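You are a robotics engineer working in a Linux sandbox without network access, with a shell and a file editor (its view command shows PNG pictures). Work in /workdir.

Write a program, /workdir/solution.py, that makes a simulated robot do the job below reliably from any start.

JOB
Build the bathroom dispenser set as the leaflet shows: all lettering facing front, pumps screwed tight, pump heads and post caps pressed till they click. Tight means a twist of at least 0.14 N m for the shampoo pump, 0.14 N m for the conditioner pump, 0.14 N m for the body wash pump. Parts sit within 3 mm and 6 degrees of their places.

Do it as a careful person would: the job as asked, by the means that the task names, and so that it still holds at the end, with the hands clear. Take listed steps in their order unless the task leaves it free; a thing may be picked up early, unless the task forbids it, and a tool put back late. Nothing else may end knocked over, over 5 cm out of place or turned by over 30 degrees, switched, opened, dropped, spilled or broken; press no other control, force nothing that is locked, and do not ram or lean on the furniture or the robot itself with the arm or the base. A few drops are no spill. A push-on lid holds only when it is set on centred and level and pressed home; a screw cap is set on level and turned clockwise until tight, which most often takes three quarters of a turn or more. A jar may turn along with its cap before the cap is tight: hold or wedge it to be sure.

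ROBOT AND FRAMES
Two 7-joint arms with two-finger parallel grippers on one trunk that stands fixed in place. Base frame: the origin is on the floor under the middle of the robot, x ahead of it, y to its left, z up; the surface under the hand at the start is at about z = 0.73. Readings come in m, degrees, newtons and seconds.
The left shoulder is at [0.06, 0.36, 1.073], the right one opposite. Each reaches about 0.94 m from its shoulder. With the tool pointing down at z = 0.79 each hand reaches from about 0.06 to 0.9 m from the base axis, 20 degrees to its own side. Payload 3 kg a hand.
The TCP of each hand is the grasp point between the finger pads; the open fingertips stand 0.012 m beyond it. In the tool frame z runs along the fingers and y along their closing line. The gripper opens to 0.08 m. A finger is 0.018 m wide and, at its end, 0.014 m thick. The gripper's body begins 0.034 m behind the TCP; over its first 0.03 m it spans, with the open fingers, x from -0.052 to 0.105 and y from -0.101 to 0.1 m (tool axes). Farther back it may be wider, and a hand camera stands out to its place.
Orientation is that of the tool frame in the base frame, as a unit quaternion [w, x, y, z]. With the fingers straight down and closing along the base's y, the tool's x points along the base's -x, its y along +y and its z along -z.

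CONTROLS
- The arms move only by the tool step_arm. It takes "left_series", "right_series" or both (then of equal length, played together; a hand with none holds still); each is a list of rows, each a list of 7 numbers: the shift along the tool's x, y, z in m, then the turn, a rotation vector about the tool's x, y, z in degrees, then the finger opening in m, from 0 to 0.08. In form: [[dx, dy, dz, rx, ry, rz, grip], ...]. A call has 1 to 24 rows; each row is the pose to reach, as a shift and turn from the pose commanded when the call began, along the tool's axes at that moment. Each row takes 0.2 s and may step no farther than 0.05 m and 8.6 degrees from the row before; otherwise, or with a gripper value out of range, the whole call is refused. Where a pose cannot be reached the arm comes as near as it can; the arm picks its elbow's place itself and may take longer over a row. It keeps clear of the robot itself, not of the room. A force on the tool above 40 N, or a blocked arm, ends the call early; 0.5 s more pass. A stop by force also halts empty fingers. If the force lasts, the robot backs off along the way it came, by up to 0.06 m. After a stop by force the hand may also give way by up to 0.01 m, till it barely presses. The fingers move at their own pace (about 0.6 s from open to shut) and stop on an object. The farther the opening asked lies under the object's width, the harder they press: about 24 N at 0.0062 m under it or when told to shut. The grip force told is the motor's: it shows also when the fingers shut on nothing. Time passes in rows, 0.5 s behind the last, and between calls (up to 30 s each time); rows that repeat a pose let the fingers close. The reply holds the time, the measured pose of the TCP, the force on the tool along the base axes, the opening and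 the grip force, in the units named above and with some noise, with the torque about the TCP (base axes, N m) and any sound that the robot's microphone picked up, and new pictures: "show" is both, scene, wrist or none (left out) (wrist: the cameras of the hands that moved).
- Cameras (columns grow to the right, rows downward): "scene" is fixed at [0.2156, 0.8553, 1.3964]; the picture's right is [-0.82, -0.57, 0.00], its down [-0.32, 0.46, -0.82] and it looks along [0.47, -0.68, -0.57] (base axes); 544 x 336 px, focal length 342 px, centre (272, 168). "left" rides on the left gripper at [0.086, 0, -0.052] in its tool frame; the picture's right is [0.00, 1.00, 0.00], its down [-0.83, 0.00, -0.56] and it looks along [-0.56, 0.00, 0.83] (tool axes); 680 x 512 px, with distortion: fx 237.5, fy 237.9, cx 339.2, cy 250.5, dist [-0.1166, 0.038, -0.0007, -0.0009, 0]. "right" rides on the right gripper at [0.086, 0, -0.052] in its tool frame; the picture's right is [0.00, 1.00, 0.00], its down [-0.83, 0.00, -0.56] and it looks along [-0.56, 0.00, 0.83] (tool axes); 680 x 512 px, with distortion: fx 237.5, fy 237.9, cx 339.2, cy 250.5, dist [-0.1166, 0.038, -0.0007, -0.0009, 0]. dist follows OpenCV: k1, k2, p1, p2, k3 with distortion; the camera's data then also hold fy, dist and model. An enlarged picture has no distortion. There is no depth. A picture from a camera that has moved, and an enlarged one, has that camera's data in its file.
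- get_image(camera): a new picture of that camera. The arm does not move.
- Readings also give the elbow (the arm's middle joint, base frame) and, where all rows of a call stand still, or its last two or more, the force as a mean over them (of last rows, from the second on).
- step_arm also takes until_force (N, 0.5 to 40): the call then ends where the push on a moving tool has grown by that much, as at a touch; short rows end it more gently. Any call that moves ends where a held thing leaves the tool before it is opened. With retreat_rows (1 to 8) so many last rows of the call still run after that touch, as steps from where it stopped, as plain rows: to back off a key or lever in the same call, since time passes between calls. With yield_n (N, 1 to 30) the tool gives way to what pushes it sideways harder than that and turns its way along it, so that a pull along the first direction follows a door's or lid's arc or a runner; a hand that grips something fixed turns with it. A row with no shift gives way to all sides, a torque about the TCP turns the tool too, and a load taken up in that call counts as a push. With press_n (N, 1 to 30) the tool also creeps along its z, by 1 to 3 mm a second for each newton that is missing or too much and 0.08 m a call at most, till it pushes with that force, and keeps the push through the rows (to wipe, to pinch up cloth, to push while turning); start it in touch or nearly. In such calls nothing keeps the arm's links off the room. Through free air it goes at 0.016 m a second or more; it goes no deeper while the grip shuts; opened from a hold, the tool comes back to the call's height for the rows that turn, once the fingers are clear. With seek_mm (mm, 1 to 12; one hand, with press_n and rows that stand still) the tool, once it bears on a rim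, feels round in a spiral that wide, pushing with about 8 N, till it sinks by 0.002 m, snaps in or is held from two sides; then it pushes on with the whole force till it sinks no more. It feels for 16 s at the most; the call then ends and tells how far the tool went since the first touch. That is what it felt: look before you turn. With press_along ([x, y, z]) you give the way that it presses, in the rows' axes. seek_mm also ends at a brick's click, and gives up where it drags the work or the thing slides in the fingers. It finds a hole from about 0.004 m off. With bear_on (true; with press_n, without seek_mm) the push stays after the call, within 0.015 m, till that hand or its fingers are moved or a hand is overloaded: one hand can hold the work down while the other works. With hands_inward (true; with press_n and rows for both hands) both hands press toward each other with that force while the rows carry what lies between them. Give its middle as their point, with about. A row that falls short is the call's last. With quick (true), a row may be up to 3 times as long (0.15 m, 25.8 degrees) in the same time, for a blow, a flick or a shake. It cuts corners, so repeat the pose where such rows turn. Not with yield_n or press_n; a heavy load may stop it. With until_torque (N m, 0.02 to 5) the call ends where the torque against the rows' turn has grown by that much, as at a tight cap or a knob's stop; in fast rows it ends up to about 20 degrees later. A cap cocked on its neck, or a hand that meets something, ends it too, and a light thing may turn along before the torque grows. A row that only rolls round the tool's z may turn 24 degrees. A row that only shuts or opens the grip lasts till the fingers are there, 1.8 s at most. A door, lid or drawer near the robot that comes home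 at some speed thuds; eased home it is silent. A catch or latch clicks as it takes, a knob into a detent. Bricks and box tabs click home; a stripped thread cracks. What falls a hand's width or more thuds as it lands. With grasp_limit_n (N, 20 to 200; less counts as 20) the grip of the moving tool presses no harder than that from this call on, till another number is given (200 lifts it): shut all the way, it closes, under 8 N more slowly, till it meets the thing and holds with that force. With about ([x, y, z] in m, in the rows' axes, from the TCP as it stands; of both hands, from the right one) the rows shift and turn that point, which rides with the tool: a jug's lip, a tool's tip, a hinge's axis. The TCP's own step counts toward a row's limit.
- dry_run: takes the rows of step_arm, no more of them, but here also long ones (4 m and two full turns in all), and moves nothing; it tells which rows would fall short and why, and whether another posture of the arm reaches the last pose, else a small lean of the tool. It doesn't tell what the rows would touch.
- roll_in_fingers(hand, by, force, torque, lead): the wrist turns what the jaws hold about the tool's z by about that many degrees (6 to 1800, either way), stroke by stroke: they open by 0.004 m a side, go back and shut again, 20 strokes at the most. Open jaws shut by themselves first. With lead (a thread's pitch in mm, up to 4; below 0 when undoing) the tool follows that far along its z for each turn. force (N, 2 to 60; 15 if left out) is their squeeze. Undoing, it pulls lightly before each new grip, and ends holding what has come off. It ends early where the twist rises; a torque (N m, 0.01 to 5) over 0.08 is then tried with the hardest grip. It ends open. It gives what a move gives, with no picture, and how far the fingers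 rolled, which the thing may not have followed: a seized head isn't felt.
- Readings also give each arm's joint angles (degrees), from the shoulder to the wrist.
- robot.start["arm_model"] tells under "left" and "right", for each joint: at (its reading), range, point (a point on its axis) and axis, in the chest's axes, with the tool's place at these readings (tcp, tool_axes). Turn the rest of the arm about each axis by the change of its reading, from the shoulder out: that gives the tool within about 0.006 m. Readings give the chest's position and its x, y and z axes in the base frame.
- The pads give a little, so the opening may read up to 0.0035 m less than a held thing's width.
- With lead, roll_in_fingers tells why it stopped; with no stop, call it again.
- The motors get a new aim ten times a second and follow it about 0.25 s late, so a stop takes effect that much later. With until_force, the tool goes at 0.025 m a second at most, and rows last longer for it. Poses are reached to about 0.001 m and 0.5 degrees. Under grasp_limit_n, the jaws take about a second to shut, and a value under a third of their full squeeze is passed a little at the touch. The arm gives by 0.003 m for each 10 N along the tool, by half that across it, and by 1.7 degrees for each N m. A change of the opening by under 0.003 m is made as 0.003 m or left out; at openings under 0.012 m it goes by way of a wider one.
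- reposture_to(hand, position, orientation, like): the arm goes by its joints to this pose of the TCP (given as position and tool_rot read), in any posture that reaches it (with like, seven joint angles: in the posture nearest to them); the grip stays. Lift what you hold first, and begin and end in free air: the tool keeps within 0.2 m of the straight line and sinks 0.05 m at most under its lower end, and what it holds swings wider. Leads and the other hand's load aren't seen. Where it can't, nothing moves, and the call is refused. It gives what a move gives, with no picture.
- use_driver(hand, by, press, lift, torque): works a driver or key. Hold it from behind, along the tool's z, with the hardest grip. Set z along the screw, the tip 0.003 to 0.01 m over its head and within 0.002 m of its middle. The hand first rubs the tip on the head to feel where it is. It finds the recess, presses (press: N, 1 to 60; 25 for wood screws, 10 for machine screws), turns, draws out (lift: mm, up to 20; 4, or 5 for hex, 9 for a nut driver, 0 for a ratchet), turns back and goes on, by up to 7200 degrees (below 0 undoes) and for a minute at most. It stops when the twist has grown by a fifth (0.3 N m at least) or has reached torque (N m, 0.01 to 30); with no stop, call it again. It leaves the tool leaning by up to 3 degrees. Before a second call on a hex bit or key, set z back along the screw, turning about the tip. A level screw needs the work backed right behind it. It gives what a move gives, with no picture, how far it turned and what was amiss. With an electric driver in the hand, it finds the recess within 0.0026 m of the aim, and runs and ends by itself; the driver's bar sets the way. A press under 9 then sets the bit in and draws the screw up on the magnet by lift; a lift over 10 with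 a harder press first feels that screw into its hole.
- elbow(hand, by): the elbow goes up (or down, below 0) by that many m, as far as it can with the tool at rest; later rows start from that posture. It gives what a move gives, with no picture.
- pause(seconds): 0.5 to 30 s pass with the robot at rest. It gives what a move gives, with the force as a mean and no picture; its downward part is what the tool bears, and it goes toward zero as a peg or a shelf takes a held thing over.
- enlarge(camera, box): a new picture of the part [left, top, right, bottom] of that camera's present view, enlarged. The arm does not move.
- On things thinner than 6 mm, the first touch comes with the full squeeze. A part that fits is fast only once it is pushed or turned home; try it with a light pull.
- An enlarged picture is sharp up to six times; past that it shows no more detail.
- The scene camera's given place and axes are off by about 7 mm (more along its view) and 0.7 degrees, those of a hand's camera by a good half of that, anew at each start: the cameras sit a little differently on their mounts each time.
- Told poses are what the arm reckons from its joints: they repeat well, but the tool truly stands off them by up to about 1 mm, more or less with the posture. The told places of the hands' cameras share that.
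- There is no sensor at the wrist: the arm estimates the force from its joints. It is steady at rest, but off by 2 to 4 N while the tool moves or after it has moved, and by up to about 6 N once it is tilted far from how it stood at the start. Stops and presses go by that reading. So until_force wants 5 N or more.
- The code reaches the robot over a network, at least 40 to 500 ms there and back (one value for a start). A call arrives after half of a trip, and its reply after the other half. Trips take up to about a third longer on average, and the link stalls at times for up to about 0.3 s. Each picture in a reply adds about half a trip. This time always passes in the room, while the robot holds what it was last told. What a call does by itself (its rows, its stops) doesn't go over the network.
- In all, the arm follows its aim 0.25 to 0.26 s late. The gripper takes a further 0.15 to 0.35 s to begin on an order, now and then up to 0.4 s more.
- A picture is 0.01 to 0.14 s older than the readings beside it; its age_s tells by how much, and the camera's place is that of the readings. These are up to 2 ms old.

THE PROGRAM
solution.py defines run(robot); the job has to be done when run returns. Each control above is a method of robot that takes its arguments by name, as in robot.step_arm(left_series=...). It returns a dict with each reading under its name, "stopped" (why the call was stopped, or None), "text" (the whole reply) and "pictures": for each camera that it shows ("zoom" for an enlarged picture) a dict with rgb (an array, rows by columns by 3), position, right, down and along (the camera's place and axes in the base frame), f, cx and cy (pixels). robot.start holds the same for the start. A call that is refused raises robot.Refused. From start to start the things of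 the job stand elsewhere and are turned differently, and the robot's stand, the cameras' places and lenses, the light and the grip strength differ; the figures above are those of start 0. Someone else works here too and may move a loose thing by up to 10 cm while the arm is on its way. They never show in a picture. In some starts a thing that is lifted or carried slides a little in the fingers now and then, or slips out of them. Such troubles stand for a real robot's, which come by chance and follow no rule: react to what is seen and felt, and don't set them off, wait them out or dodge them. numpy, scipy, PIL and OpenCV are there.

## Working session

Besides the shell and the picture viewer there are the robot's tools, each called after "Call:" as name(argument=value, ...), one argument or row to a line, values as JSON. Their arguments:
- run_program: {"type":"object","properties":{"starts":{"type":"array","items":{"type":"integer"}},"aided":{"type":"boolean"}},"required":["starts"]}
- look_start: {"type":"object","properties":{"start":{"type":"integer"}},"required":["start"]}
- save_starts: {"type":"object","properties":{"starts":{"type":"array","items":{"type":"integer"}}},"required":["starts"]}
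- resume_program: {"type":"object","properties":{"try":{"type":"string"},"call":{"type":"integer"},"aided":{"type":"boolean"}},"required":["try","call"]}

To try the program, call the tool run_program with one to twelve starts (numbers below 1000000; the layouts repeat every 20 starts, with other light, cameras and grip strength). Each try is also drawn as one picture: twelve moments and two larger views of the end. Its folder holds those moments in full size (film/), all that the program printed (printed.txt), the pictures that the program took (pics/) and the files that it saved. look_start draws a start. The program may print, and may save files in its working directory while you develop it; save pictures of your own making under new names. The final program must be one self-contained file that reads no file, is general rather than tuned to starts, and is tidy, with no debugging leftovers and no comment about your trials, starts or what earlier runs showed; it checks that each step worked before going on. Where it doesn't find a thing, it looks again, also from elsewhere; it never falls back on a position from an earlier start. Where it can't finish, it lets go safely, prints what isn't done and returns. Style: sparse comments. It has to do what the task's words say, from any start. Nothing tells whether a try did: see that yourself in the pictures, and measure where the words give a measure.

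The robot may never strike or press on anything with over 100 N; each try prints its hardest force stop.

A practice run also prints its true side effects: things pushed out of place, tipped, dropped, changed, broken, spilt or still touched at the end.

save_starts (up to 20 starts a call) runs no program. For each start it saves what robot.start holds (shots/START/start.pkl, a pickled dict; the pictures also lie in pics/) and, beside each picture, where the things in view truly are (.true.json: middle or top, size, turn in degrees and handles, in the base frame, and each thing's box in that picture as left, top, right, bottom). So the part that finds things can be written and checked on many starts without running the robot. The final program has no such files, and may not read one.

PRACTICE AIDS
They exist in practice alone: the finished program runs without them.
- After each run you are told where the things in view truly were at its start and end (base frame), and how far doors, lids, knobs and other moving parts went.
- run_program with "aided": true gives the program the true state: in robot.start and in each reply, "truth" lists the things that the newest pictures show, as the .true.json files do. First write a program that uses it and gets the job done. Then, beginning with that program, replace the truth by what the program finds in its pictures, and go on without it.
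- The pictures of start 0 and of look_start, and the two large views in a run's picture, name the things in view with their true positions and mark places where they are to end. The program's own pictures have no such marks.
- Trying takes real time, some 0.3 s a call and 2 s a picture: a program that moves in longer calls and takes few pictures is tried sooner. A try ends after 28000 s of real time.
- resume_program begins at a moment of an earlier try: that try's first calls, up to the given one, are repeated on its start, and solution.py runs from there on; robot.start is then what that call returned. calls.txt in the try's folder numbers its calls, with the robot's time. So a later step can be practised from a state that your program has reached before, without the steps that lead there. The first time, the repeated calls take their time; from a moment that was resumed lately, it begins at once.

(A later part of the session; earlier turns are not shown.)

```bash
cd /workdir/dev; cat p0_head.py p3_arm.py
```

```text
"""Builds the bathroom dispenser set in the order of its leaflet."""
import collections
import functools
import itertools

import cv2
import numpy as np
from scipy import ndimage
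from scipy.spatial.transform import Rotation

MM = 0.001
EX, EY, EZ = np.eye(3)
ZERO = np.zeros(3)
CUBE = np.array(list(itertools.product((-1, 1), repeat=3)))


class Trouble(Exception):
    """A step did not work; it may be tried again."""


# ---------------------------------------------------------------- frames

def rot(vec):
    return Rotation.from_rotvec(vec).as_matrix()


def rotvec(R):
    return Rotation.from_matrix(R).as_rotvec()


def frame(p=ZERO, R=None):
    T = np.eye(4)
    T[:3, 3] = p
    if R is not None:
        T[:3, :3] = R
    return T


def mm(x=0.0, y=0.0, z=0.0, yaw=0.0, pitch=0.0):
    """Frame from millimetres and degrees."""
    return frame(np.array([x, y, z]) * MM, rot(EZ * np.radians(yaw)) @ rot(EY * np.radians(pitch)))


def inv(T):
    return frame(-T[:3, :3].T @ T[:3, 3], T[:3, :3].T)


def apply(T, P):
    return np.asarray(P) @ T[:3, :3].T + T[:3, 3]


def nudged(T, d):
    """T shifted by d[:3] and turned by d[3:] in its own axes."""
    return T @ frame(d[:3], rot(d[3:6]))


def raised(T, dz):
    return frame(EZ * dz) @ T


def yaw_of(T):
    return np.degrees(np.arctan2(T[1, 0], T[0, 0]))


def tilt_of(T):
    return np.degrees(np.arccos(np.clip(T[2, 2], -1, 1)))


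def wrap(a, period=360.0):
    return (a + period / 2) % period - period / 2


def unit(v):
    return v / (np.linalg.norm(v, axis=-1, keepdims=True) + 1e-12)


def apart(A, B):
    """Distance (m) and angle (degrees) between two frames."""
    return np.linalg.norm(A[:3, 3] - B[:3, 3]), np.degrees(np.linalg.norm(rotvec(A[:3, :3].T @ B[:3, :3])))


DOWN = frame(R=np.diag([-1.0, 1.0, -1.0]))


# ---------------------------------------------------------------- the arms

HOVER = 55 * MM


def finger_edges(opening):
    """Edges of the two fingers as the hand camera sees them, in the tool frame."""
    shape = Shape(0.7)
    for a, b in (((7.40, 2.5, 10.67), (7.40, 7.0, 10.67)), ((-9.00, 1.5, -5.40), (-9.00, 6.0, -5.40)),
                 ((9.12, 9.36, -4.8), (8.89, 9.45, 7.7)), ((7.0, 7.92, -6.25), (-7.0, 7.93, -6.24)),
                 ((8.93, 14.38, -3.8), (8.73, 14.42, 7.2)), ((9.09, 16.34, -7.34), (9.89, 21.63, -16.41)),
                 ((-9.16, 8.99, -7.58), (-9.83, 14.08, -16.54))):
        for side in (-1, 1):
            shape.line(*[(x, side * (opening * 500 + y), z) for x, y, z in (a, b)], EX, EX)
    return shape


@functools.lru_cache(maxsize=None)
def hand_screen(opening):
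    """The parts of the hand that hide things from its own camera."""
    shape, half = Shape(100).box(0, 0, -100, -33, 46, 206), opening * 500
    for side in (-1, 1):
        shape.box(0, side * (half + 7.5), -7, 12.5, 20, 16).box(0, side * (half + 15), -20, -6, 22, 18)
        shape.box(0, side * (half + 21), -35, -19, 23, 16)
    return shape


def skin(x0, x1, y0, y1, z0, z1, step, radius=0.0):
    """Balls on the faces of a box (mm in, m out)."""
    axes = [np.linspace(a, b, int(np.ceil(abs(b - a) / step)) + 1) for a, b in ((x0, x1), (y0, y1), (z0, z1))]
    grid = np.stack(np.meshgrid(*axes, radius, indexing='ij'), -1)[:, :, :, 0]
    shell = np.ones(grid.shape[:3], bool)
    shell[1:-1, 1:-1, 1:-1] = False
    return grid[shell] * MM


@functools.lru_cache(maxsize=None)
def hand_skin(opening):
    """Balls on the hand's surface, in the tool frame."""
    half = opening * 500
    parts = [skin(-21, 21, -101, 101, -100, -35.5, 8, 3), skin(-28, 28, -100, 100, -140, -100, 14, 5),
             skin(-51, -28, -16, 16, -85, -47, 8, 3), skin(71, 104, -15, 15, -67, -35, 7, 3),
             skin(22, 70, -6, 6, -100, -55, 12, 3)]
    turn = np.linspace(0, 2 * np.pi, 24, endpoint=False)
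    for z, radius in ((-100, 42), (-115, 42), (-130, 42), (-150, 44), (-180, 50), (-220, 55), (-270, 55)):
        parts.append(np.array([(radius * np.cos(a), radius * np.sin(a), z, 8) for a in turn]) * MM)
    for side in (-1, 1):
        for y0, y1, z0, z1 in ((0, 14.5, -6, 11.5), (8, 22, -18, -12), (14, 28, -34, -26)):
            parts.append(skin(-9, 9, side * (half + y0), side * (half + y1), z0, z1, 5))
    return np.concatenate(parts)


def loaded_hand(opening, shape, held):
    edges = shape.table[::2]
    return np.concatenate([hand_skin(round(opening, 3)), np.c_[apply(held, edges[:, :3]), edges[:, 12]]])


def closing_yaw(T):
    return np.degrees(np.arctan2(-T[0, 1], T[1, 1]))


class Arm:
    """One arm. aim is the pose last commanded, pose the one last measured."""

    def __init__(self, robot, side):
        self.robot, self.side, self.sign = robot, side, 1 if side == 'left' else -1
        start, self.sounds = robot.start, ''
        self.note(start)
        self.aim, self.samples = self.pose, 3
        self.opening, self.fingers, self.calibrated = round(self.width, 3), None, False
        self.load = self.held = self.source = None
        self.home = mm(480, self.sign * 450, 1090) @ DOWN
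        self.shoulder = np.array(start['chest position']) + start['arm_model'][side]['point'][0]
        pic = start['pictures'][side]
        self.lens = Lens(inv(self.pose) @ frame(pic['position'], camera_axes(pic)))
        self.matrix = np.array([[pic['f'], 0, pic['cx']], [0, pic.get('fy', pic['f']), pic['cy']], [0, 0, 1]])
        self.dist = np.array(pic.get('dist', np.zeros(5)), float)
        self.size = np.array(pic['rgb'].shape[1::-1])

    def note(self, reply):
        def read(name):
            return np.array(reply[f'{self.side}_{name}'], float)

        self.pose = frame(read('position'), Rotation.from_quat(np.roll(read('tool_rot'), -1)).as_matrix())
        self.force, self.torque, self.joints = read('wrist_force'), read('torque'), read('joint angles')
        self.width, self.squeeze = float(read('gripper_width')), float(read('gripper_force'))
        self.sounds += reply.get('heard', '')
        return reply

    def resync(self):
        self.aim, self.samples = self.pose, 0

    # ---- reach

    def bearing(self, T):
        d = T[:3, 3] - 0.2 * T[:3, 2] - self.shoulder
        return np.degrees(np.arctan2(d[1], d[0]))

    def roll(self, T):
        """How far the last joint stands from the middle of its range at this pose."""
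        return wrap(closing_yaw(T) - self.bearing(T) + 45 * self.sign)

    def stretch(self, T):
        """Distance from the shoulder to the wrist."""
        d = T[:3, 3] - 0.207 * T[:3, 2] - self.shoulder
        along = d @ T[:3, 2]
        return np.hypot(along, np.linalg.norm(d - along * T[:3, 2]) - 0.088)

    def slack(self, T):
        """Room left before a limit of the arm; below zero the pose is out of reach."""
        stretch = self.stretch(T)
        return min((0.708 - stretch) / 0.04, (stretch - 0.2) / 0.05, (156 - abs(self.roll(T))) / 20)

    def within_reach(self, T):
        """T, shifted toward the shoulder or away from it as far as needed."""
        inward = unit((self.shoulder - T[:3, 3]) * (1, 1, 0))
        for _ in range(30):
            stretch = self.stretch(T)
            if 0.25 < stretch < 0.7:
                break
            T = frame((0.01 if stretch > 0.5 else -0.01) * inward) @ T
        return T

    def hover(self, T):
        """Where the hand stands before it goes to T, and after it leaves."""
        return self.within_reach(T @ frame(-HOVER * EZ))

    def balls(self):
        return loaded_hand(self.width, self.load.shape, self.held) if self.load else hand_skin(round(self.width, 3))

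    # ---- motion

    def line(self, start, goal, step=0.045, eased=True):
        """Poses from start to goal, turning the way that the last joint allows."""
        yaws = [self.roll(T) + self.bearing(T) - 45 * self.sign for T in (start, goal)]
        leans = [rot(-EZ * np.radians(yaw)) @ T[:3, :3] for yaw, T in zip(yaws, (start, goal))]
        swing = rotvec(leans[0].T @ leans[1])
        shift = goal[:3, 3] - start[:3, 3]
        size = max(np.linalg.norm(shift) / step, (abs(yaws[1] - yaws[0]) + np.degrees(np.linalg.norm(swing))) / 8.2)
        eased = eased and size > 0.6
        count = max(1, int(np.ceil(size * (1.5 if eased else 1))))
        s = np.arange(1, count + 1) / count
        return [frame(start[:3, 3] + k * shift,
                      rot(EZ * np.radians(yaws[0] + k * (yaws[1] - yaws[0]))) @ leans[0] @ rot(k * swing))
                for k in (s * s * (3 - 2 * s) if eased else s)]

    def rows(self, poses):
        back = inv(self.aim)
        return [[round(float(v), 5) for v in (*D[:3, 3], *np.degrees(rotvec(D[:3, :3])), self.opening)]
                for D in (back @ T for T in poses)]

    def play(self, poses, **options):
        """Runs through the poses. Returns why it stopped, or None."""
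        for first in range(0, len(poses), 21):
            chunk, width = poses[first:first + 21], self.width
            stopped = self.note(self.robot.step_arm(**{self.side + '_series': self.rows(chunk)}, **options))['stopped']
            self.aim = chunk[-1]
            if stopped:
                self.resync()
            if self.load and (self.width < width - 6 * MM or self.squeeze < 4):
                part, self.load = self.load, None
                raise Trouble(f'the {part.name} slipped out of the fingers')
            if stopped:
                return stopped
        return None

    def path(self, goals, step, eased=True):
        poses = [self.aim]
        for goal in goals:
            if max(np.array(apart(poses[-1], goal)) / (1e-4, 0.02)) > 1:
                poses += self.line(poses[-1], goal, step, eased)
        return poses[1:] + [poses[-1]] * 3

    def go(self, *goals, step=0.045):
        """Moves through free air by straight lines and comes to rest."""
        stopped = self.play(self.path(goals, step))
        if stopped:
            raise Trouble(f'the {self.side} arm was stopped: {stopped}')
        off, turn = apart(self.pose, self.aim)
        if off > 0.008 or turn > 2.5:
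            self.resync()
            raise Trouble(f'the {self.side} arm fell short by {off / MM:.0f} mm and {turn:.0f} degrees')
        if abs(self.force[2]) < 8:
            self.samples = min(self.samples + 1, 6)
            D = inv(self.aim) @ self.pose
            self.aim = nudged(self.aim, np.concatenate([D[:3, 3], rotvec(D[:3, :3])]) / self.samples)

    def feel(self, *goals, step=0.005, force=8):
        """Moves slowly. Returns whether a touch has stopped it."""
        stopped = self.play(self.path(goals, step, eased=False), until_force=force)
        note('felt', None, None, f'{apart(self.pose, goals[-1])[0] / MM:.1f} left', np.round(self.force, 1))
        return bool(stopped)

    def grip(self, opening, **options):
        self.opening = float(np.clip(opening, 0, 0.08))
        self.play([self.aim] * 4, **options)

    def rest(self, seconds=0.5):
        self.note(self.robot.pause(seconds=seconds))

    def unwind(self):
        """Brings the arm back to its usual posture if the shoulder has swung round."""
        if max(abs(self.joints[0]), abs(self.joints[2])) > 95 or abs(self.joints[4]) > 70:
            like = [-self.sign * self.bearing(self.aim), 5, 0, 125, 0, 55, self.sign * self.roll(self.aim) - 45]
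            x, y, z, w = Rotation.from_matrix(self.aim[:3, :3]).as_quat()
            try:
                self.note(self.robot.reposture_to(hand=self.side, position=self.aim[:3, 3].tolist(),
                                                  orientation=[float(v) for v in (w, x, y, z)],
                                                  like=[float(v) for v in like]))
            except self.robot.Refused:
                return
            self.samples = 2

    # ---- seeing

    def look(self, points=None, box=None):
        """An enlarged picture of the box, or of the part of the view that holds the points."""
        if box is None:
            Q = apply(inv(nudged(self.pose @ self.lens.mount, self.lens.error)), points)
            Q = np.c_[np.clip(Q[:, :2] / np.maximum(Q[:, 2:], 0.01), -1.7, 1.7), np.ones(len(Q))]
            uv = cv2.projectPoints(Q, ZERO, ZERO, self.matrix, self.dist)[0].reshape(-1, 2)
            low, high = np.clip(uv.min(0), 0, self.size), np.clip(uv.max(0), 0, self.size)
            half = self.size / 2 * np.clip(((high - low + 8) / self.size).max(), 1 / 6, 1)
            middle = np.clip((low + high) / 2, half, self.size - half)
            box = [*(middle - half), *(middle + half)]
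        reply = self.robot.enlarge(camera=self.side, box=[int(round(v)) for v in box])
        return View(reply['pictures']['zoom'], self.lens, self.pose[:3, 3], self.width)

    def sight_fingers(self):
        """Ties the camera's place to the fingers that it sees."""
        view = self.look(box=[170, 290, 510, 440])
        shape, view.opening = finger_edges(view.opening), None
        T = search(shape, [view.tool @ mm(z=z) for z in np.arange(-15, 15.1, 1.5)], [view], 14, 0.8)[0][1]
        T, _ = fit(shape, T, [view], (1, 1, 1, 0, 0, 0), (1, 0.7, 0.5, 0.4))
        self.lens.error[:3] -= view.told[:3, :3].T @ (T[:3, 3] - view.tool[:3, 3])
        self.fingers = Sight(shape, view.tool, [view], (3e-4, 3e-4, 0, 0, 0, 0))

    def facing(self, point, distance, yaw, pitch=0.0, off=15.0):
        """Tool pose that has the point at this distance from the camera, off degrees above its axis."""
        T = mm(yaw=yaw, pitch=pitch) @ DOWN
        camera = T @ self.lens.mount
        ray = camera[:3, :3] @ (0, -np.sin(np.radians(off)), np.cos(np.radians(off)))
        return frame(point - distance * ray - camera[:3, 3]) @ T

    def eye(self, T):
        return (T @ self.lens.mount)[:3, 3]

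    def would_see(self, T, point):
        x, y, z = apply(inv(T @ self.lens.mount), point)
        return abs(x) < 0.9 * z and -0.8 * z < y < 0.2 * z
```

```bash
cd /workdir/dev; cat p1_fit.py p2_parts.py
```

```text
# ---------------------------------------------------------------- shapes and their fit to pictures

class Shape:
    """Edges and solids of a part; built in millimetres, kept in metres."""

    def __init__(self, step=3.0):
        self.step = step
        self.rows, self.boxes, self.tubes = [], [], []

    def table(self):
        return np.array(self.rows)

    def hulls(self):
        """The corners of each solid."""
        turn = np.linspace(0, 2 * np.pi, 12, endpoint=False)
        rims = [[(x + r * np.cos(a), y + r * np.sin(a), z) for a in turn for z in (z0, z1)]
                for x, y, z0, z1, r in self.tubes]
        return [c + h * CUBE for c, h in self.boxes] + [np.array(rim) for rim in rims]

    def bounds(self):
        P = np.concatenate(self.hulls)
        return (P.max(0) + P.min(0)) / 2, (P.max(0) - P.min(0)) / 2

    def corners(self, margin=0.0):
        return self.bounds[0] + (self.bounds[1] + margin) * CUBE

    def _add(self, P, T, n1, n2, r, weight):
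        for row in zip(P, *(np.broadcast_to(v, P.shape) for v in (T, n1, n2))):
            self.rows.append(np.concatenate([row[0] * MM, *row[1:], [r * MM, weight]]))
        return self

    def line(self, a, b, n1=EZ, n2=EZ, r=0.0, weight=1.0):
        a, b = np.array(a, float), np.array(b, float)
        n = max(2, int(round(np.linalg.norm(b - a) / self.step)))
        s = (np.arange(n)[:, None] + 0.8) / (n + 0.6)
        return self._add(a + s * (b - a), unit(b - a), n1, n2, r, weight)

    def ring(self, x, y, z, radius, up=1, out=0, r=0.0, weight=1.0):
        a = np.linspace(0, 2 * np.pi, max(24, int(6.3 * radius / self.step)), endpoint=False)
        e = np.stack([np.cos(a), np.sin(a), 0 * a], 1)
        P = np.array([x, y, z - up * r]) + e * (radius - r)
        return self._add(P, np.cross(EZ, e), EZ * up, e if out else EZ * up, r, weight)

    def window(self, x, y, z, w, d):
        c = [(x - w / 2, y - d / 2, z), (x + w / 2, y - d / 2, z), (x + w / 2, y + d / 2, z), (x - w / 2, y + d / 2, z)]
        for i in range(4):
            self.line(c[i - 1], c[i])
        return self

    def box(self, x, y, z0, z1, w, d, r=0.0, foot=0.0, weight=1.0):
        c, h = np.array([x, y, (z0 + z1) / 2]), np.array([w, d, z1 - z0]) / 2
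        self.boxes.append((c * MM, (h - 0.3 * r - 0.1) * MM))
        for k, si, sj in itertools.product(range(3), (-1, 1), (-1, 1)):
            n1, n2 = np.eye(3)[k - 1] * si, np.eye(3)[k - 2] * sj
            share = weight * (foot if min(n1[2], n2[2]) < 0 else 1.0)
            if share:
                mid, half = c + (n1 + n2) * (h - r), np.eye(3)[k] * (h - r)
                self.line(mid - half, mid + half, n1, n2, r, share)
        return self

    def tube(self, x, y, z0, z1, radius, r=0.0, top=1.0, foot=0.0, weight=1.0):
        self.tubes.append(np.array([x, y, z0 + 0.3 * r + 0.1, z1 - 0.3 * r - 0.1, radius - 0.3 * r - 0.15]) * MM)
        self.line((x, y, z0 + r), (x, y, z1 - r), ZERO, ZERO, radius, weight)
        for z, up, share in ((z1, 1, top), (z0, -1, foot)):
            if share:
                self.ring(x, y, z, radius, up, 1, r, share * weight)
        return self

    def include(self, other, p):
        """Takes in another shape, shifted by p (m)."""
        self.rows += [np.concatenate([row[:3] + p, row[3:]]) for row in other.rows[::max(1, round(self.step / other.step))]]
        self.boxes += [(c + p, h) for c, h in other.boxes]
        self.tubes += [tube + (p[0], p[1], p[2], p[2], 0) for tube in other.tubes]
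        return self

    def hides(self, P, eye):
        """Which points lie behind a solid as seen from eye (own frame)."""
        D = eye - P
        D = np.where(np.abs(D) < 1e-9, 1e-9, D)
        hit = np.zeros(len(P), bool)
        for c, h in self.boxes:
            a, b = (c - h - P) / D, (c + h - P) / D
            hit |= np.maximum(np.minimum(a, b).max(1), 0) < np.minimum(np.maximum(a, b).min(1), 1)
        for x, y, z0, z1, radius in self.tubes:
            Q = P[:, :2] - (x, y)
            dd, qd = (D[:, :2] ** 2).sum(1), (Q * D[:, :2]).sum(1)
            root = np.sqrt(np.maximum(qd ** 2 - dd * ((Q ** 2).sum(1) - radius ** 2), 0))
            a, b = (z0 - P[:, 2]) / D[:, 2], (z1 - P[:, 2]) / D[:, 2]
            near = np.maximum(np.maximum((-qd - root) / dd, np.minimum(a, b)), 0)
            hit |= near < np.minimum(np.minimum((-qd + root) / dd, np.maximum(a, b)), 1)
        return hit

    def distance(self, P):
        """Signed distance of the points (own frame) to the nearest solid."""
        spans = [np.abs(P - c) - h for c, h in self.boxes]
        for x, y, z0, z1, radius in self.tubes:
            spans.append(np.stack([np.hypot(P[:, 0] - x, P[:, 1] - y) - radius,
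                                   np.abs(P[:, 2] - (z0 + z1) / 2) - (z1 - z0) / 2], 1))
        return np.min([np.linalg.norm(np.maximum(s, 0), axis=1) + np.minimum(s.max(1), 0) for s in spans], 0)

    def gap(self, balls, T, most):
        """Least distance to the balls (rows of x, y, z, radius), which T puts into the own frame."""
        P = apply(T, balls[:, :3])
        near = (np.abs(P - self.bounds[0]) - self.bounds[1]).max(1) - balls[:, 3] < most
        return min(most, (self.distance(P[near]) - balls[near, 3]).min()) if near.any() else most

    def outline(self, eye):
        """Points, tangents and weights of the edges that show from eye (own frame)."""
        E = self.table
        P, T, n1, n2, r, w = E[:, :3], E[:, 3:6], E[:, 6:9], E[:, 9:12], E[:, 12:13], E[:, 13]
        ray = unit(eye - P)
        side = unit(np.cross(T, ray))
        steep = np.abs((T * ray).sum(1)) < 0.97
        sharp = (r[:, 0] == 0) & (np.maximum((n1 * ray).sum(1), (n2 * ray).sum(1)) > 0.05)
        keep = [(P, sharp)]
        for s in (side, -side):
            keep.append((P + r * s, (r[:, 0] > 0) & (np.minimum((s * n1).sum(1), (s * n2).sum(1)) > -1e-6)))
        index = np.concatenate([np.nonzero(k & steep)[0] for _, k in keep])
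        Q = np.concatenate([q[k & steep] for q, k in keep])
        seen = ~self.hides(Q, eye)
        return Q[seen], T[index][seen], w[index][seen]


class Lens:
    """A hand camera's told mount, and what the true one differs by."""
    SPREAD = np.array([3e-3] * 3 + [6e-3] * 3)

    def __init__(self, mount):
        self.mount, self.error, self.table = mount, np.zeros(6), np.zeros(3)


def camera_axes(pic):
    u, _, vt = np.linalg.svd(np.array([pic['right'], pic['down'], pic['along']], float).T)
    return u @ vt


class View:
    """An undistorted picture, taken by a hand whose TCP stood at tcp."""

    def __init__(self, pic, lens, tcp, opening):
        self.rgb, self.lens, self.opening = pic['rgb'], lens, opening
        self.f, self.centre = float(pic['f']), np.array([pic['cx'], pic['cy']], float)
        self.tool = frame(tcp, camera_axes(pic) @ lens.mount[:3, :3].T)
        self.told = self.tool @ lens.mount
        self.size = np.array(self.rgb.shape[1::-1])
        self._blurs = {}

    def tone(self, blur=0.8):
        if blur not in self._blurs:
            self._blurs[blur] = cv2.GaussianBlur(self.rgb.astype(np.float32), (0, 0), blur)
        return self._blurs[blur]

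    def pose(self, error=None):
        return nudged(self.told, self.lens.error if error is None else error)

    def eye(self):
        return self.pose()[:3, 3]

    def project(self, P, error=None):
        Q = apply(inv(self.pose(error)), P)
        return self.centre + self.f * Q[..., :2] / np.maximum(Q[..., 2:], 1e-3)

    def scale(self, P):
        """Pixels to the metre at P."""
        return self.f / max(apply(inv(self.pose()), P)[2], 0.02)

    def shows(self, P, margin=3, hand=True):
        uv = self.project(P)
        ok = ((uv > margin) & (uv < self.size - 1 - margin)).all(-1)
        if hand and self.opening is not None:
            back = inv(self.tool)
            ok &= ~hand_screen(round(self.opening, 3)).hides(apply(back, P), apply(back, self.eye()))
        return ok

    def edges(self, shape, T, others=()):
        """The shape's visible edge points: own frame, pixels, pixel normals, weights."""
        eye = self.eye()
        Q, D, w = shape.outline(apply(inv(T), eye))
        P = apply(T, Q)
        ok = self.shows(P)
        for other, O in others:
            ok &= ~other.hides(apply(inv(O), P), apply(inv(O), eye))
        uv = self.project(P[ok])
        along = unit(self.project(apply(T, Q[ok] + 1e-4 * D[ok])) - uv)
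        return Q[ok], uv, along[:, ::-1] * (1, -1), w[ok]


def sample(img, uv):
    flat = np.asarray(uv, np.float32).reshape(-1, 2)
    padded = np.resize(flat, (len(flat) // 1024 + 1, 1024, 2))
    out = cv2.remap(img, padded, None, cv2.INTER_LINEAR, borderMode=cv2.BORDER_REPLICATE)
    return out.reshape((-1,) + img.shape[2:])[:len(flat)].reshape(np.shape(uv)[:-1] + img.shape[2:])


def find_edges(view, uv, normal, reach):
    """Offsets (px) of the likeliest edges along the normals, and the trust in each."""
    n = int(np.ceil(reach)) + 1
    across = uv[:, None] + np.arange(-n - 1, n + 2)[None, :, None] * normal[:, None]
    along = (normal[:, ::-1] * (1, -1))[:, None]
    strip = sum(sample(view.tone(), across + k * along) for k in (-1.5, 0, 1.5)) / 3
    g = np.sqrt((((strip[:, 2:] - strip[:, :-2]) / 2) ** 2).mean(-1))
    d = np.arange(-n + 1, n)
    mid = g[:, 1:-1]
    strength = ((mid >= g[:, :-2]) & (mid > g[:, 2:])) * mid / (strip[:, 2:-2].mean(-1) + 14)
    merit = strength / (strength + 0.06) * np.exp(-0.5 * (d / (0.7 * reach)) ** 2)
    k, i = merit.argmax(1), np.arange(len(uv))
    a, b, c = g[i, k], g[i, k + 1], g[i, k + 2]
    offset = d[k] + np.clip(0.5 * (c - a) / np.maximum(2 * b - a - c, 1e-6), -0.5, 0.5)
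    return offset, strength[i, k] ** 2 / (strength[i, k] ** 2 + 0.03 ** 2)


class Sight:
    """A shape at a pose in some views. spread tells how far each of its six degrees of
    freedom may give (m, rad), in the axes of pivot; others are the (shape, pose) pairs that may hide it."""

    def __init__(self, shape, pose, views, spread, others=(), pivot=np.eye(4)):
        self.shape, self.pose, self.views, self.others, self.pivot = shape, pose, views, others, pivot
        self.spread, self.share = np.array(spread, float), 0.0


def refine(sights, reach=(3, 2, 1.2, 0.8, 0.6), lens=None):
    """Moves the sights (and the lens, if given) onto the edges within reach (mm) of them.
    Leaves in each sight the share of its outline that was found."""
    spread = np.concatenate([s.spread for s in sights] + [Lens.SPREAD if lens else np.zeros(6)])
    active = np.nonzero(spread)[0]
    x = np.concatenate([np.zeros(6 * len(sights)), lens.error if lens else np.zeros(6)])
    starts = [(s.pose @ s.pivot, inv(s.pivot)) for s in sights]

    def moved(x):
        return [nudged(T, x[6 * k:6 * k + 6]) @ back for k, (T, back) in enumerate(starts)]

    for span in reach:
        found, totals = [], np.full(len(sights), 8.0)
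        for k, sight in enumerate(sights):
            for view in sight.views:
                Q, uv, normal, w = view.edges(sight.shape, sight.pose, sight.others)
                if len(Q):
                    px = max(1.5, span * MM * view.scale(apply(sight.pose, Q.mean(0))))
                    offset, trust = find_edges(view, uv, normal, px)
                    found.append((k, view, Q, uv + offset[:, None] * normal, normal, w * trust, px))
                    totals[k] += w.sum()
        if not found:
            return

        def misses(x):
            poses = moved(x)
            return np.concatenate([((v.project(apply(poses[k], Q), x[-6:] if lens else None) - goal) * n).sum(1)
                                   for k, v, Q, goal, n, _, _ in found])

        owner = np.concatenate([np.full(len(f[2]), f[0]) for f in found])
        trust = np.concatenate([f[5] for f in found])
        width = np.concatenate([np.full(len(f[2]), 0.4 * f[6]) for f in found])
        weight = trust / (3 * width) ** 2
        e = misses(x)
        J = np.stack([(misses(x + 1e-6 * np.eye(len(x))[i]) - e) / 1e-6 for i in active], 1)
        step = np.zeros(len(active))
        for _ in range(6):
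            W = weight / (1 + ((e + J @ step) / width) ** 2) ** 2
            H = J.T @ (J * W[:, None]) + np.diag(spread[active] ** -2)
            step = -np.linalg.solve(H, J.T @ (W * e) + x[active] / spread[active] ** 2)
        x[active] += step
        near = trust * (np.abs(e + J @ step) < 2 * width)
        for k, (sight, T) in enumerate(zip(sights, moved(x))):
            sight.pose, sight.share = T, near[owner == k].sum() / totals[k]
        if lens:
            lens.error = x[-6:].copy()


def fit(shape, pose, views, spread=(1, 1, 0, 0, 0, 1), reach=(3, 2, 1.2, 0.8, 0.6), others=(), pivot=np.eye(4)):
    sight = Sight(shape, pose, views, spread, others, pivot)
    refine([sight], reach)
    return sight.pose, sight.share


def search(shape, poses, views, span, step, others=(), keep=1):
    """Best poses among those given, each shifted level by up to span (mm). Returns (score, pose) pairs."""
    ticks = np.arange(-int(span / step), int(span / step) + 1) * step * MM
    shifts = np.array([(x, y, 0) for x in ticks for y in ticks])
    slopes = []
    for view in views:
        blur = round(max(0.8, 0.45 * step * MM * view.scale(poses[0][:3, 3])), 1)
        tone = np.log(view.tone(blur) + 14)
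        gx, gy = (cv2.Sobel(tone, -1, *k, ksize=1) * (blur + 0.6) / 2.8 for k in ((1, 0), (0, 1)))
        tensor = np.stack([(gx * gx).mean(2), 2 * (gx * gy).mean(2), (gy * gy).mean(2)], -1)
        slopes.append(tensor / (tensor[..., :1] + tensor[..., 2:] + 0.03 ** 2))
    ranked = []
    for T in poses:
        score, total = np.zeros(len(shifts)), 1e-9
        for view, slope in zip(views, slopes):
            Q, _, n, w = view.edges(shape, T, others)
            some = slice(None, None, len(Q) // 200 + 1)
            Q, n, w = Q[some], n[some], w[some]
            if len(Q):
                uv = view.project(apply(T, Q)[None] + shifts[:, None])
                cos2 = np.stack([n[:, 0] ** 2 - n[:, 1] ** 2, 2 * n[:, 0] * n[:, 1], n[:, 1] ** 2 - n[:, 0] ** 2], 1)
                score += np.einsum('spk,pk->s', sample(slope, uv), cos2 * w[:, None])
                total += w.sum()
        ranked.append((score.max() / total, frame(shifts[score.argmax()]) @ T))
    return sorted(ranked, key=lambda pair: -pair[0])[:keep]


# ---------------------------------------------------------------- the parts (mm, origin under the middle, front toward -y)

PITCH, POCKET_Y, FLOOR, SLOT_Y, POST_X, POST_TOP, PIN_TOP = 62.0, 16.0, 10.0, -41.0, 106.0, 108.7, 128.0
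SEAT, CAP_SEAT, PUMP_SEAT, HEAD_SEAT, LEAD = 12.0, 116.3, 121.0, 147.5, 3.0


def stand_shape():
    s = Shape(4).box(0, 0, 0, FLOOR, 240, 100, foot=0.3)
    s.box(0, 16.3, FLOOR, 34.6, 182.4, 57.6).box(0, SLOT_Y, FLOOR, 19.3, 180.2, 10.9)
    for x in (-PITCH, 0, PITCH):
        s.window(x, POCKET_Y, 34.6, 50.4, 50.4).window(x, SLOT_Y, 19.3, 51.9, 5.6)
    for x in (-POST_X, POST_X):
        s.tube(x, POCKET_Y, FLOOR, POST_TOP, 5.9).tube(x, POCKET_Y, POST_TOP, PIN_TOP - 0.6, 3.95, 1.3)
    return s


def bottle_shape(w=48, h=96.0, rv=5.5, rt=5.5, rb=5.5, neck=11.55, top=121.9, bore=8.35):
    s = Shape(2.5).box(0, 0, 0, h - 0.5, w - 1, w - 1, 6, weight=0).tube(0, 0, h + 4, top, neck).ring(0, 0, top, bore)
    for out, along in ((EX, EY), (EY, -EX), (-EX, -EY), (-EY, EX)):
        corner = (out + along) * (w / 2 - rv)
        s.line(corner + 5 * EZ, corner + (h - 6) * EZ, out, along, rv)
        for z, up, r, weight in ((h - rt, EZ, rt, 1.5), (rb, -EZ, rb, 0.6)):
            middle = out * (w / 2 - r) + z * EZ
            s.line(middle - 19 * along, middle + 19 * along, out, up, r, weight)
    return s


def bar_shape(l=240, w=40, t=8, big=13.0, small=4.8):
    s = Shape(3).box(0, 0, 0, t, l, w, foot=0.5)
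    for x, radius in ((-POST_X, small), (-PITCH, big), (0, big), (PITCH, big), (POST_X, small)):
        s.ring(x, 0, t, radius)
    return s


def cap_shape(r=9, h=15, top=19, r2=5):
    s = Shape(1).tube(0, 0, 0, h, r, foot=0.6)
    s.tubes.append(np.array([0, 0, h, top - 0.1, r2]) * MM)
    return s.ring(0, 0, top, r2)


def head_shape(r=12, z0=8.8, z1=20.4, f=2.8, skirt=8.8, l=35.8, w=8.1, s0=12.8, s1=18.1):
    s = Shape(1.2).tube(0, 0, z0, z1, r, f, foot=1).tube(0, 0, 0, z0, skirt, top=0, foot=0.5)
    return s.box(0, -(l + 8) / 2, s0, s1, w, l - 8, 1.0, foot=1)


def pump_shape(r=15.53, h=16, r0=15.86, stem=4.55, top=36.8, r1=3.5, c=1.5, tube=2.7):
    s = Shape(1.5).tube(0, 0, 0, h, r, 0.6).ring(0, 0, 0, r0, -1, 1, weight=0.6)
    s.tube(0, 0, h, top - c, stem, top=0).ring(0, 0, top, r1)
    return s.tube(0, 0, -84, 0, tube, top=0, weight=0.2)


def plate_shape(l=50, t=4, h=28):
    s = Shape(1.2).box(0, 0, 0, h, l, t, foot=0.3)
    for stripe in (24.4, 25.55):
        s.line((-21, -t / 2, stripe), (21, -t / 2, stripe), -EY, -EY, weight=0.5)
    return s


def pump_rack_shape(l=190, w=44, z0=92, z1=100, bw=64, bh=10, wall=10):
    s = Shape(4).box(0, 0, z0, z1, l, w, foot=0.5).box(0, 0, 0, bh, l, bw, foot=0.3)
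    return s.box(-(l - wall) / 2, 0, bh, z0, wall, w).box((l - wall) / 2, 0, bh, z0, wall, w)


def plate_rack_shape(l=230, w=34, h=11, slot=5.2):
    s = Shape(4).box(0, 0, 0, h, l, w, foot=0.3)
    return s.line((-l / 2, slot / 2, h), (l / 2, slot / 2, h)).line((-l / 2, -slot / 2, h), (l / 2, -slot / 2, h))


def bar_rest_shape(x=74, t=10, w=50, h=12, spine=12, sh=5):
    return Shape(2).box(-x, 0, 0, h, t, w).box(x, 0, 0, h, t, w).box(0, 0, 0, sh, 2 * x, spine)


STAND, BOTTLE, BAR, CAP, HEAD = stand_shape(), bottle_shape(), bar_shape(), cap_shape(), head_shape()
PUMP, PLATE, PUMP_RACK, PLATE_RACK, BAR_REST = pump_shape(), plate_shape(), pump_rack_shape(), plate_rack_shape(), bar_rest_shape()
LEAFLET, LEAFLET_LEAN = Shape(100).box(0, 30, 0, 314, 421, 60), frame(R=rot(-EX * np.radians(29)))
```

```bash
cd /workdir/dev; cat p4_scene.py
```

```text
# ---------------------------------------------------------------- the things of the job

# Tints against the table's: log red/green, log blue/green, their tolerance, least and most log brightness.
TABLE, DARK, LIGHT = (0, 0, 0.05, -0.8, 0.5), (0.125, -0.07, 0.06, -4, -0.25), (0.135, -0.1, 0.075, -0.5, 2)
GOLD, WOOD = (0.27, -0.65, 0.3, -2, 2), (0.36, -0.45, 0.14, -1.5, 1)
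BROWN, GREEN = (0.62, -0.45, 0.24, -4, -0.3), (-0.14, -0.38, 0.13, -2, 0.3)
SILVER, GLARE = (0.125, -0.07, 0.08, -0.1, 2), (0.125, -0.07, 0.7)


Grasp = collections.namedtuple('Grasp', 'dislike pose width')


def grasps(width, z, yaws=(0,), pitches=(0,), y=0.0, ahead=0.0, dislike=0.0):
    """Tool poses in a part's frame; ahead is away from the camera's side, and a pitch above zero raises the camera."""
    return [Grasp(dislike + abs(pitch) / 40, mm(0, y, z, yaw) @ mm(ahead, pitch=pitch) @ DOWN, width * MM)
            for pitch in pitches for yaw in yaws]


class Thing:
    """Lengths are in millimetres, angles in degrees; a symmetry of 0 means round."""
    patch = None    # length, width and heights of a level area of its colour
    outline = 360   # symmetry of its outline
    symmetry = 360  # symmetry that its place allows
    rest = 0.0      # its height over the table
    draw = 10.0     # lift that takes it clear of where it is kept
    depth = 0.0     # how far it goes into its place
    rim = None      # the last part of that way, which is a close fit, if not all of it
    proud = 0.0     # how far over its place it rests till it is pressed or screwed
    drop = 0.0      # how far over its place it is let go
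    aside = 0.0     # how far it is held aside so as not to hide the stand
    face = None     # its lettering: half width, y, lowest and highest z
    slots = ()      # where it keeps parts

    def __init__(self, name, colour, goal=None, host=None):
        self.name, self.colour, self.goal, self.host = name, colour, goal, host
        self.pose, self.rack, self.placed, self.fronts = None, None, False, [0]

    def solid(self):
        return self.shape, self.pose

    def is_at(self, T):
        return (self.pose is not None and apart(self.pose, T)[0] < 5 * MM
                and (not self.outline or abs(wrap(yaw_of(T) - yaw_of(self.pose), self.outline)) < 12))


class Stand(Thing):
    shape, patch, draw = STAND, (240, 100, 5), 15.0
    grasps = (grasps(57.6, 32, (0, 180), (15, 22), y=16.3) + grasps(57.6, 32, (0, 180), y=16.3, ahead=24, dislike=1.0)
              + grasps(57.6, 32, (0, 180), y=16.3, ahead=38, dislike=1.5))


class Bottle(Thing):
    shape, patch, outline, depth, aside, face = BOTTLE, (46, 46, 70, 17), 90, 23.0, 60.0, (10, -24, 46, 78)
    grasps = grasps(48, 92.5, (0, 180, 90, 270), (0, -15, 15, -30, 30))


class Bar(Thing):
    shape, patch, outline, symmetry, rest, depth, aside = BAR, (240, 40, 17), 180, 180, 12.0, 25.5, 110.0
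    grasps = grasps(40, 11) + grasps(40, 13, pitches=(-15, 15))


class Cap(Thing):
    shape, patch, outline, symmetry, depth, proud = CAP, (16, 16, 5), 0, 0, 11.5, 1.5
    grasps = grasps(18, 16) + grasps(18, 17, pitches=(-20, 20, 35), dislike=0.4)


class Pump(Thing):
    shape, outline, symmetry, draw, depth, rim, proud = PUMP, 0, 0, 100.0, 97.0, 13.0, 6.0
    grasps = grasps(31, 15)


class Head(Thing):
    shape, patch, depth, proud = HEAD, (22, 22, 17), 10.5, 6.5
    grasps = (grasps(24, 17, (90,)) + grasps(24, 17, (62, 118, 270, 242, 298), dislike=0.15)
              + grasps(47.8, 17, (0, 180), (0, -20, 20), y=-11.9, dislike=0.5)
              + grasps(24, 18, (90, 270, 62, 118, 242, 298), (-20, 20, 35), dislike=0.4))


class Plate(Thing):
    shape, outline, draw, depth, face = PLATE, 180, 25.0, 7.3, (18, -2, 12, 24)
    grasps = [Grasp(abs(pitch + 26) / 20, mm(0, 0, 23.3, 90, pitch) @ mm(z=12) @ DOWN, 50 * MM) for pitch in (-26, -23, -30)]


class PumpRack(Thing):
    shape, patch, outline = PUMP_RACK, (190, 44, 5, 96), 180
    slots = [mm(58.3 * k, 0, 100) for k in (-1, 0, 1)]
    tops = np.array([(11 * np.cos(a), 11 * np.sin(a), 16) for a in np.arange(0, 6.2, 0.2)]) * MM


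class PlateRack(Thing):
    shape, patch, outline = PLATE_RACK, (230, 34, 5), 180
    slots = [mm(82 * k, 0, 4) for k in (-1, 0, 1)]
    tops = np.array([(x, 0, 27) for x in range(-20, 21, 2)]) * MM


class BarRest(Thing):
    shape = BAR_REST


def turns(period, step):
    return np.arange(0, period, step) if period else [0]


def twins(T, symmetry):
    """The poses that are the same as T to a thing of this symmetry."""
    return [T @ mm(yaw=a) for a in range(0, 360, symmetry or 20)]


# ---------------------------------------------------------------- finding them

def tint(rgb):
    log = np.log(rgb + 6.0)
    return np.stack([log[..., 0] - log[..., 1], log[..., 2] - log[..., 1], log.mean(-1)], -1)


def tints(view, P):
    rgb = sample(view.tone(), view.project(P))
    return np.where(rgb.min(-1, keepdims=True) > 242, GLARE, tint(rgb) - view.lens.table)


def is_colour(t, colour):
    a, b, tolerance, low, high = colour
    return (np.hypot(t[..., 0] - a, t[..., 1] - b) < tolerance) & (t[..., 2] > low) & (t[..., 2] < high)


def table_tint(views, level):
    """The tint of the table, the bluest large surface ahead of the robot."""
    P = np.array([(x, y, level) for x in np.arange(0.45, 0.85, 0.01) for y in np.arange(-0.4, 0.4, 0.01)])
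    t = np.concatenate([tint(sample(v.tone(), v.project(P[v.shows(P)]))) for v in views])
    blue = t[:, 1] - t[:, 0]
    return np.median(t[np.abs(blue - np.percentile(blue, 85)) < 0.05], 0)


def nearest(views, point, count=3):
    showing = [view for view in views if view.shows(point[None], 25)[0]]
    return sorted(showing, key=lambda view: np.linalg.norm(view.eye() - point))[:count]


def face_points(face, T):
    half, y, low, high = face
    return apply(T, np.array([[(x, y, z) for x in np.arange(-half, half + 1)] for z in np.arange(low, high + 1)]) * MM)


def faces(eye, face, T, others):
    """How squarely the face shows from eye; 0 where it is hidden."""
    P = face_points(face, T)[::4, ::4].reshape(-1, 3)
    if any(shape.hides(apply(inv(O), P), apply(inv(O), eye)).any() for shape, O in others):
        return 0.0
    return max(0.0, unit(eye - P.mean(0)) @ -T[:3, 1])


def lettering(view, face, T):
    """Contrast of fine detail on the face."""
    tone = np.log(sample(view.tone(), view.project(face_points(face, T))).mean(-1) + 14)
    return (ndimage.gaussian_filter(tone, 0.8) - ndimage.gaussian_filter(tone, 2.5))[3:-3, 3:-3].std()


class Plan:
    """The table from above, cell by cell, as the survey pictures show it."""
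    CELL, CORNER, SIZE = 3 * MM, np.array([0.22, -0.75]), (300, 510)

    def __init__(self, views, level):
        self.views, self.level, self._layers, self.known = views, level, {}, []
        self.cells = np.stack(np.meshgrid(*map(np.arange, self.SIZE), indexing='ij'), -1) * self.CELL + self.CORNER
        self.unexplained = [np.ones(v.size[::-1], np.uint8) for v in views]
        self.open = np.ones(self.SIZE, bool)

    def inside(self, T, length, width):
        Q = (self.cells - T[:2, 3]) @ rot(EZ * np.radians(yaw_of(T)))[:2, :2]
        return (np.abs(Q) < np.array([length, width]) * MM / 2).all(-1)

    def explain(self, shape, T):
        """Leaves the pixels of a known thing out of later searches."""
        self.known.append((shape, T))
        for view, mask in zip(self.views, self.unexplained):
            for hull in shape.hulls:
                P = apply(T, hull + 2.5 * MM * np.sign(hull - hull.mean(0)))
                if apply(inv(view.pose()), P)[:, 2].min() > 0.02:
                    cv2.fillConvexPoly(mask, cv2.convexHull(np.int32(view.project(P).round())), 0)

    def share(self, height, colour, other=False):
        """For each cell, the share of the views that show the colour (or any other) at this height over it."""
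        if height not in self._layers:
            P = np.c_[self.cells.reshape(-1, 2), np.full(np.prod(self.SIZE), self.level + height * MM)]
            seen = [(v, np.nonzero(v.shows(P, hand=False))[0]) for v in self.views]
            self._layers[height] = [(i, np.int32(v.project(P[i]).round()), tints(v, P[i])) for v, i in seen]
        votes, count = np.zeros((2, np.prod(self.SIZE)), np.float32)
        for (i, uv, t), mask in zip(self._layers[height], self.unexplained):
            free = mask[uv[:, 1], uv[:, 0]]
            votes[i] += free * (is_colour(t, colour) != other)
            count[i] += free
        return (votes / np.maximum(count, 1.2)).reshape(self.SIZE)

    def peaks(self, image, template, radius, yaws, keep):
        """Where template(x, y) fits the image best: (score, x, y, yaw)."""
        ticks = np.arange(-int(radius * MM / self.CELL), int(radius * MM / self.CELL) + 1) * self.CELL / MM
        u, v = np.meshgrid(ticks, ticks, indexing='ij')
        scores = []
        for a in np.radians(yaws):
            kernel = np.float32(template(u * np.cos(a) + v * np.sin(a), v * np.cos(a) - u * np.sin(a)))
            scores.append(cv2.filter2D(np.float32(image), -1, kernel / kernel[kernel > 0].sum()))
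        best, turn = np.max(scores, 0), np.argmax(scores, 0)
        found = []
        while len(found) < keep and best.max() > 0.25:
            i = np.unravel_index(best.argmax(), best.shape)
            found.append((best[i], *(self.cells[i] / MM), yaws[turn[i]]))
            best[np.linalg.norm(self.cells - self.cells[i], axis=-1) < 1.5 * radius * MM] = 0
        return found

    def find_table(self):
        """The middle of the table's top and its size."""
        blobs, _ = ndimage.label(ndimage.binary_opening(self.share(0, TABLE) > 0.2, iterations=3))
        top = self.cells[blobs == 1 + np.bincount(blobs.ravel())[1:].argmax()]
        middle, size, angle = cv2.minAreaRect((top / MM).astype(np.float32))
        return mm(*middle, self.level / MM, wrap(angle, 90)), np.array(size if abs(wrap(angle, 180)) < 45 else size[::-1])

    def find_leaflet(self):
        """The foot of the leaflet, by the piece of the table that it covers, or None."""
        def template(x, y):
            inner, outer = (abs(x) < 210) & (y > 0) & (y < 130), (abs(x) < 235) & (y > -25) & (y < 130)
            return inner - 1.5 * (outer & ~inner)

        covered = (self.share(0, TABLE) <= 0.2) & self.open
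        for score, x, y, yaw in self.peaks(covered, template, 270, np.arange(-110, -69), 1):
            if score > 0.6:
                return mm(x, y, self.level / MM, yaw)
        return None

    def find(self, thing):
        """The thing's pose by its colour and outline, or None."""
        length, width, *heights = thing.patch
        image = self.open * self.share(heights[0], thing.colour)
        for height in heights:
            image *= self.share(height, TABLE, other=True) ** 2
        long = length > width

        def template(x, y):
            return (np.maximum(abs(x / length), abs(y / width)) if long else np.hypot(x, y) / length) < 0.5

        best = (1.0, None)
        for score, x, y, yaw in self.peaks(image, template, 0.6 * length, turns(180 * long, 4), 7):
            yaws = [yaw + a + d for a in turns(thing.outline, 180) for d in range(-6, 7, 2)] if long else turns(thing.outline, 9)
            poses = [mm(x, y, self.level / MM + thing.rest, a) for a in yaws]
            views = nearest(self.views, poses[0][:3, 3])
            if views and score + 0.9 > best[0]:
                T = search(thing.shape, poses, views, 6 + length / 16, 2, self.known)[0][1]
                T, share = fit(thing.shape, T, views, reach=(3, 2, 1.5), others=self.known)
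                best = max(best, (score + share, T), key=lambda pair: pair[0])
        return best[1]

    def find_in(self, rack):
        """Poses and tints of what stands in a rack's slots, fronts taken to face the robot."""
        T = min(twins(rack.pose, 180), key=lambda T: -T[0, 1])
        poses = [T @ slot for slot in rack.slots]
        return [(P, np.median(np.concatenate([tints(v, apply(P, rack.tops)) for v in nearest(self.views, P[:3, 3])]), 0))
                for P in poses]
```

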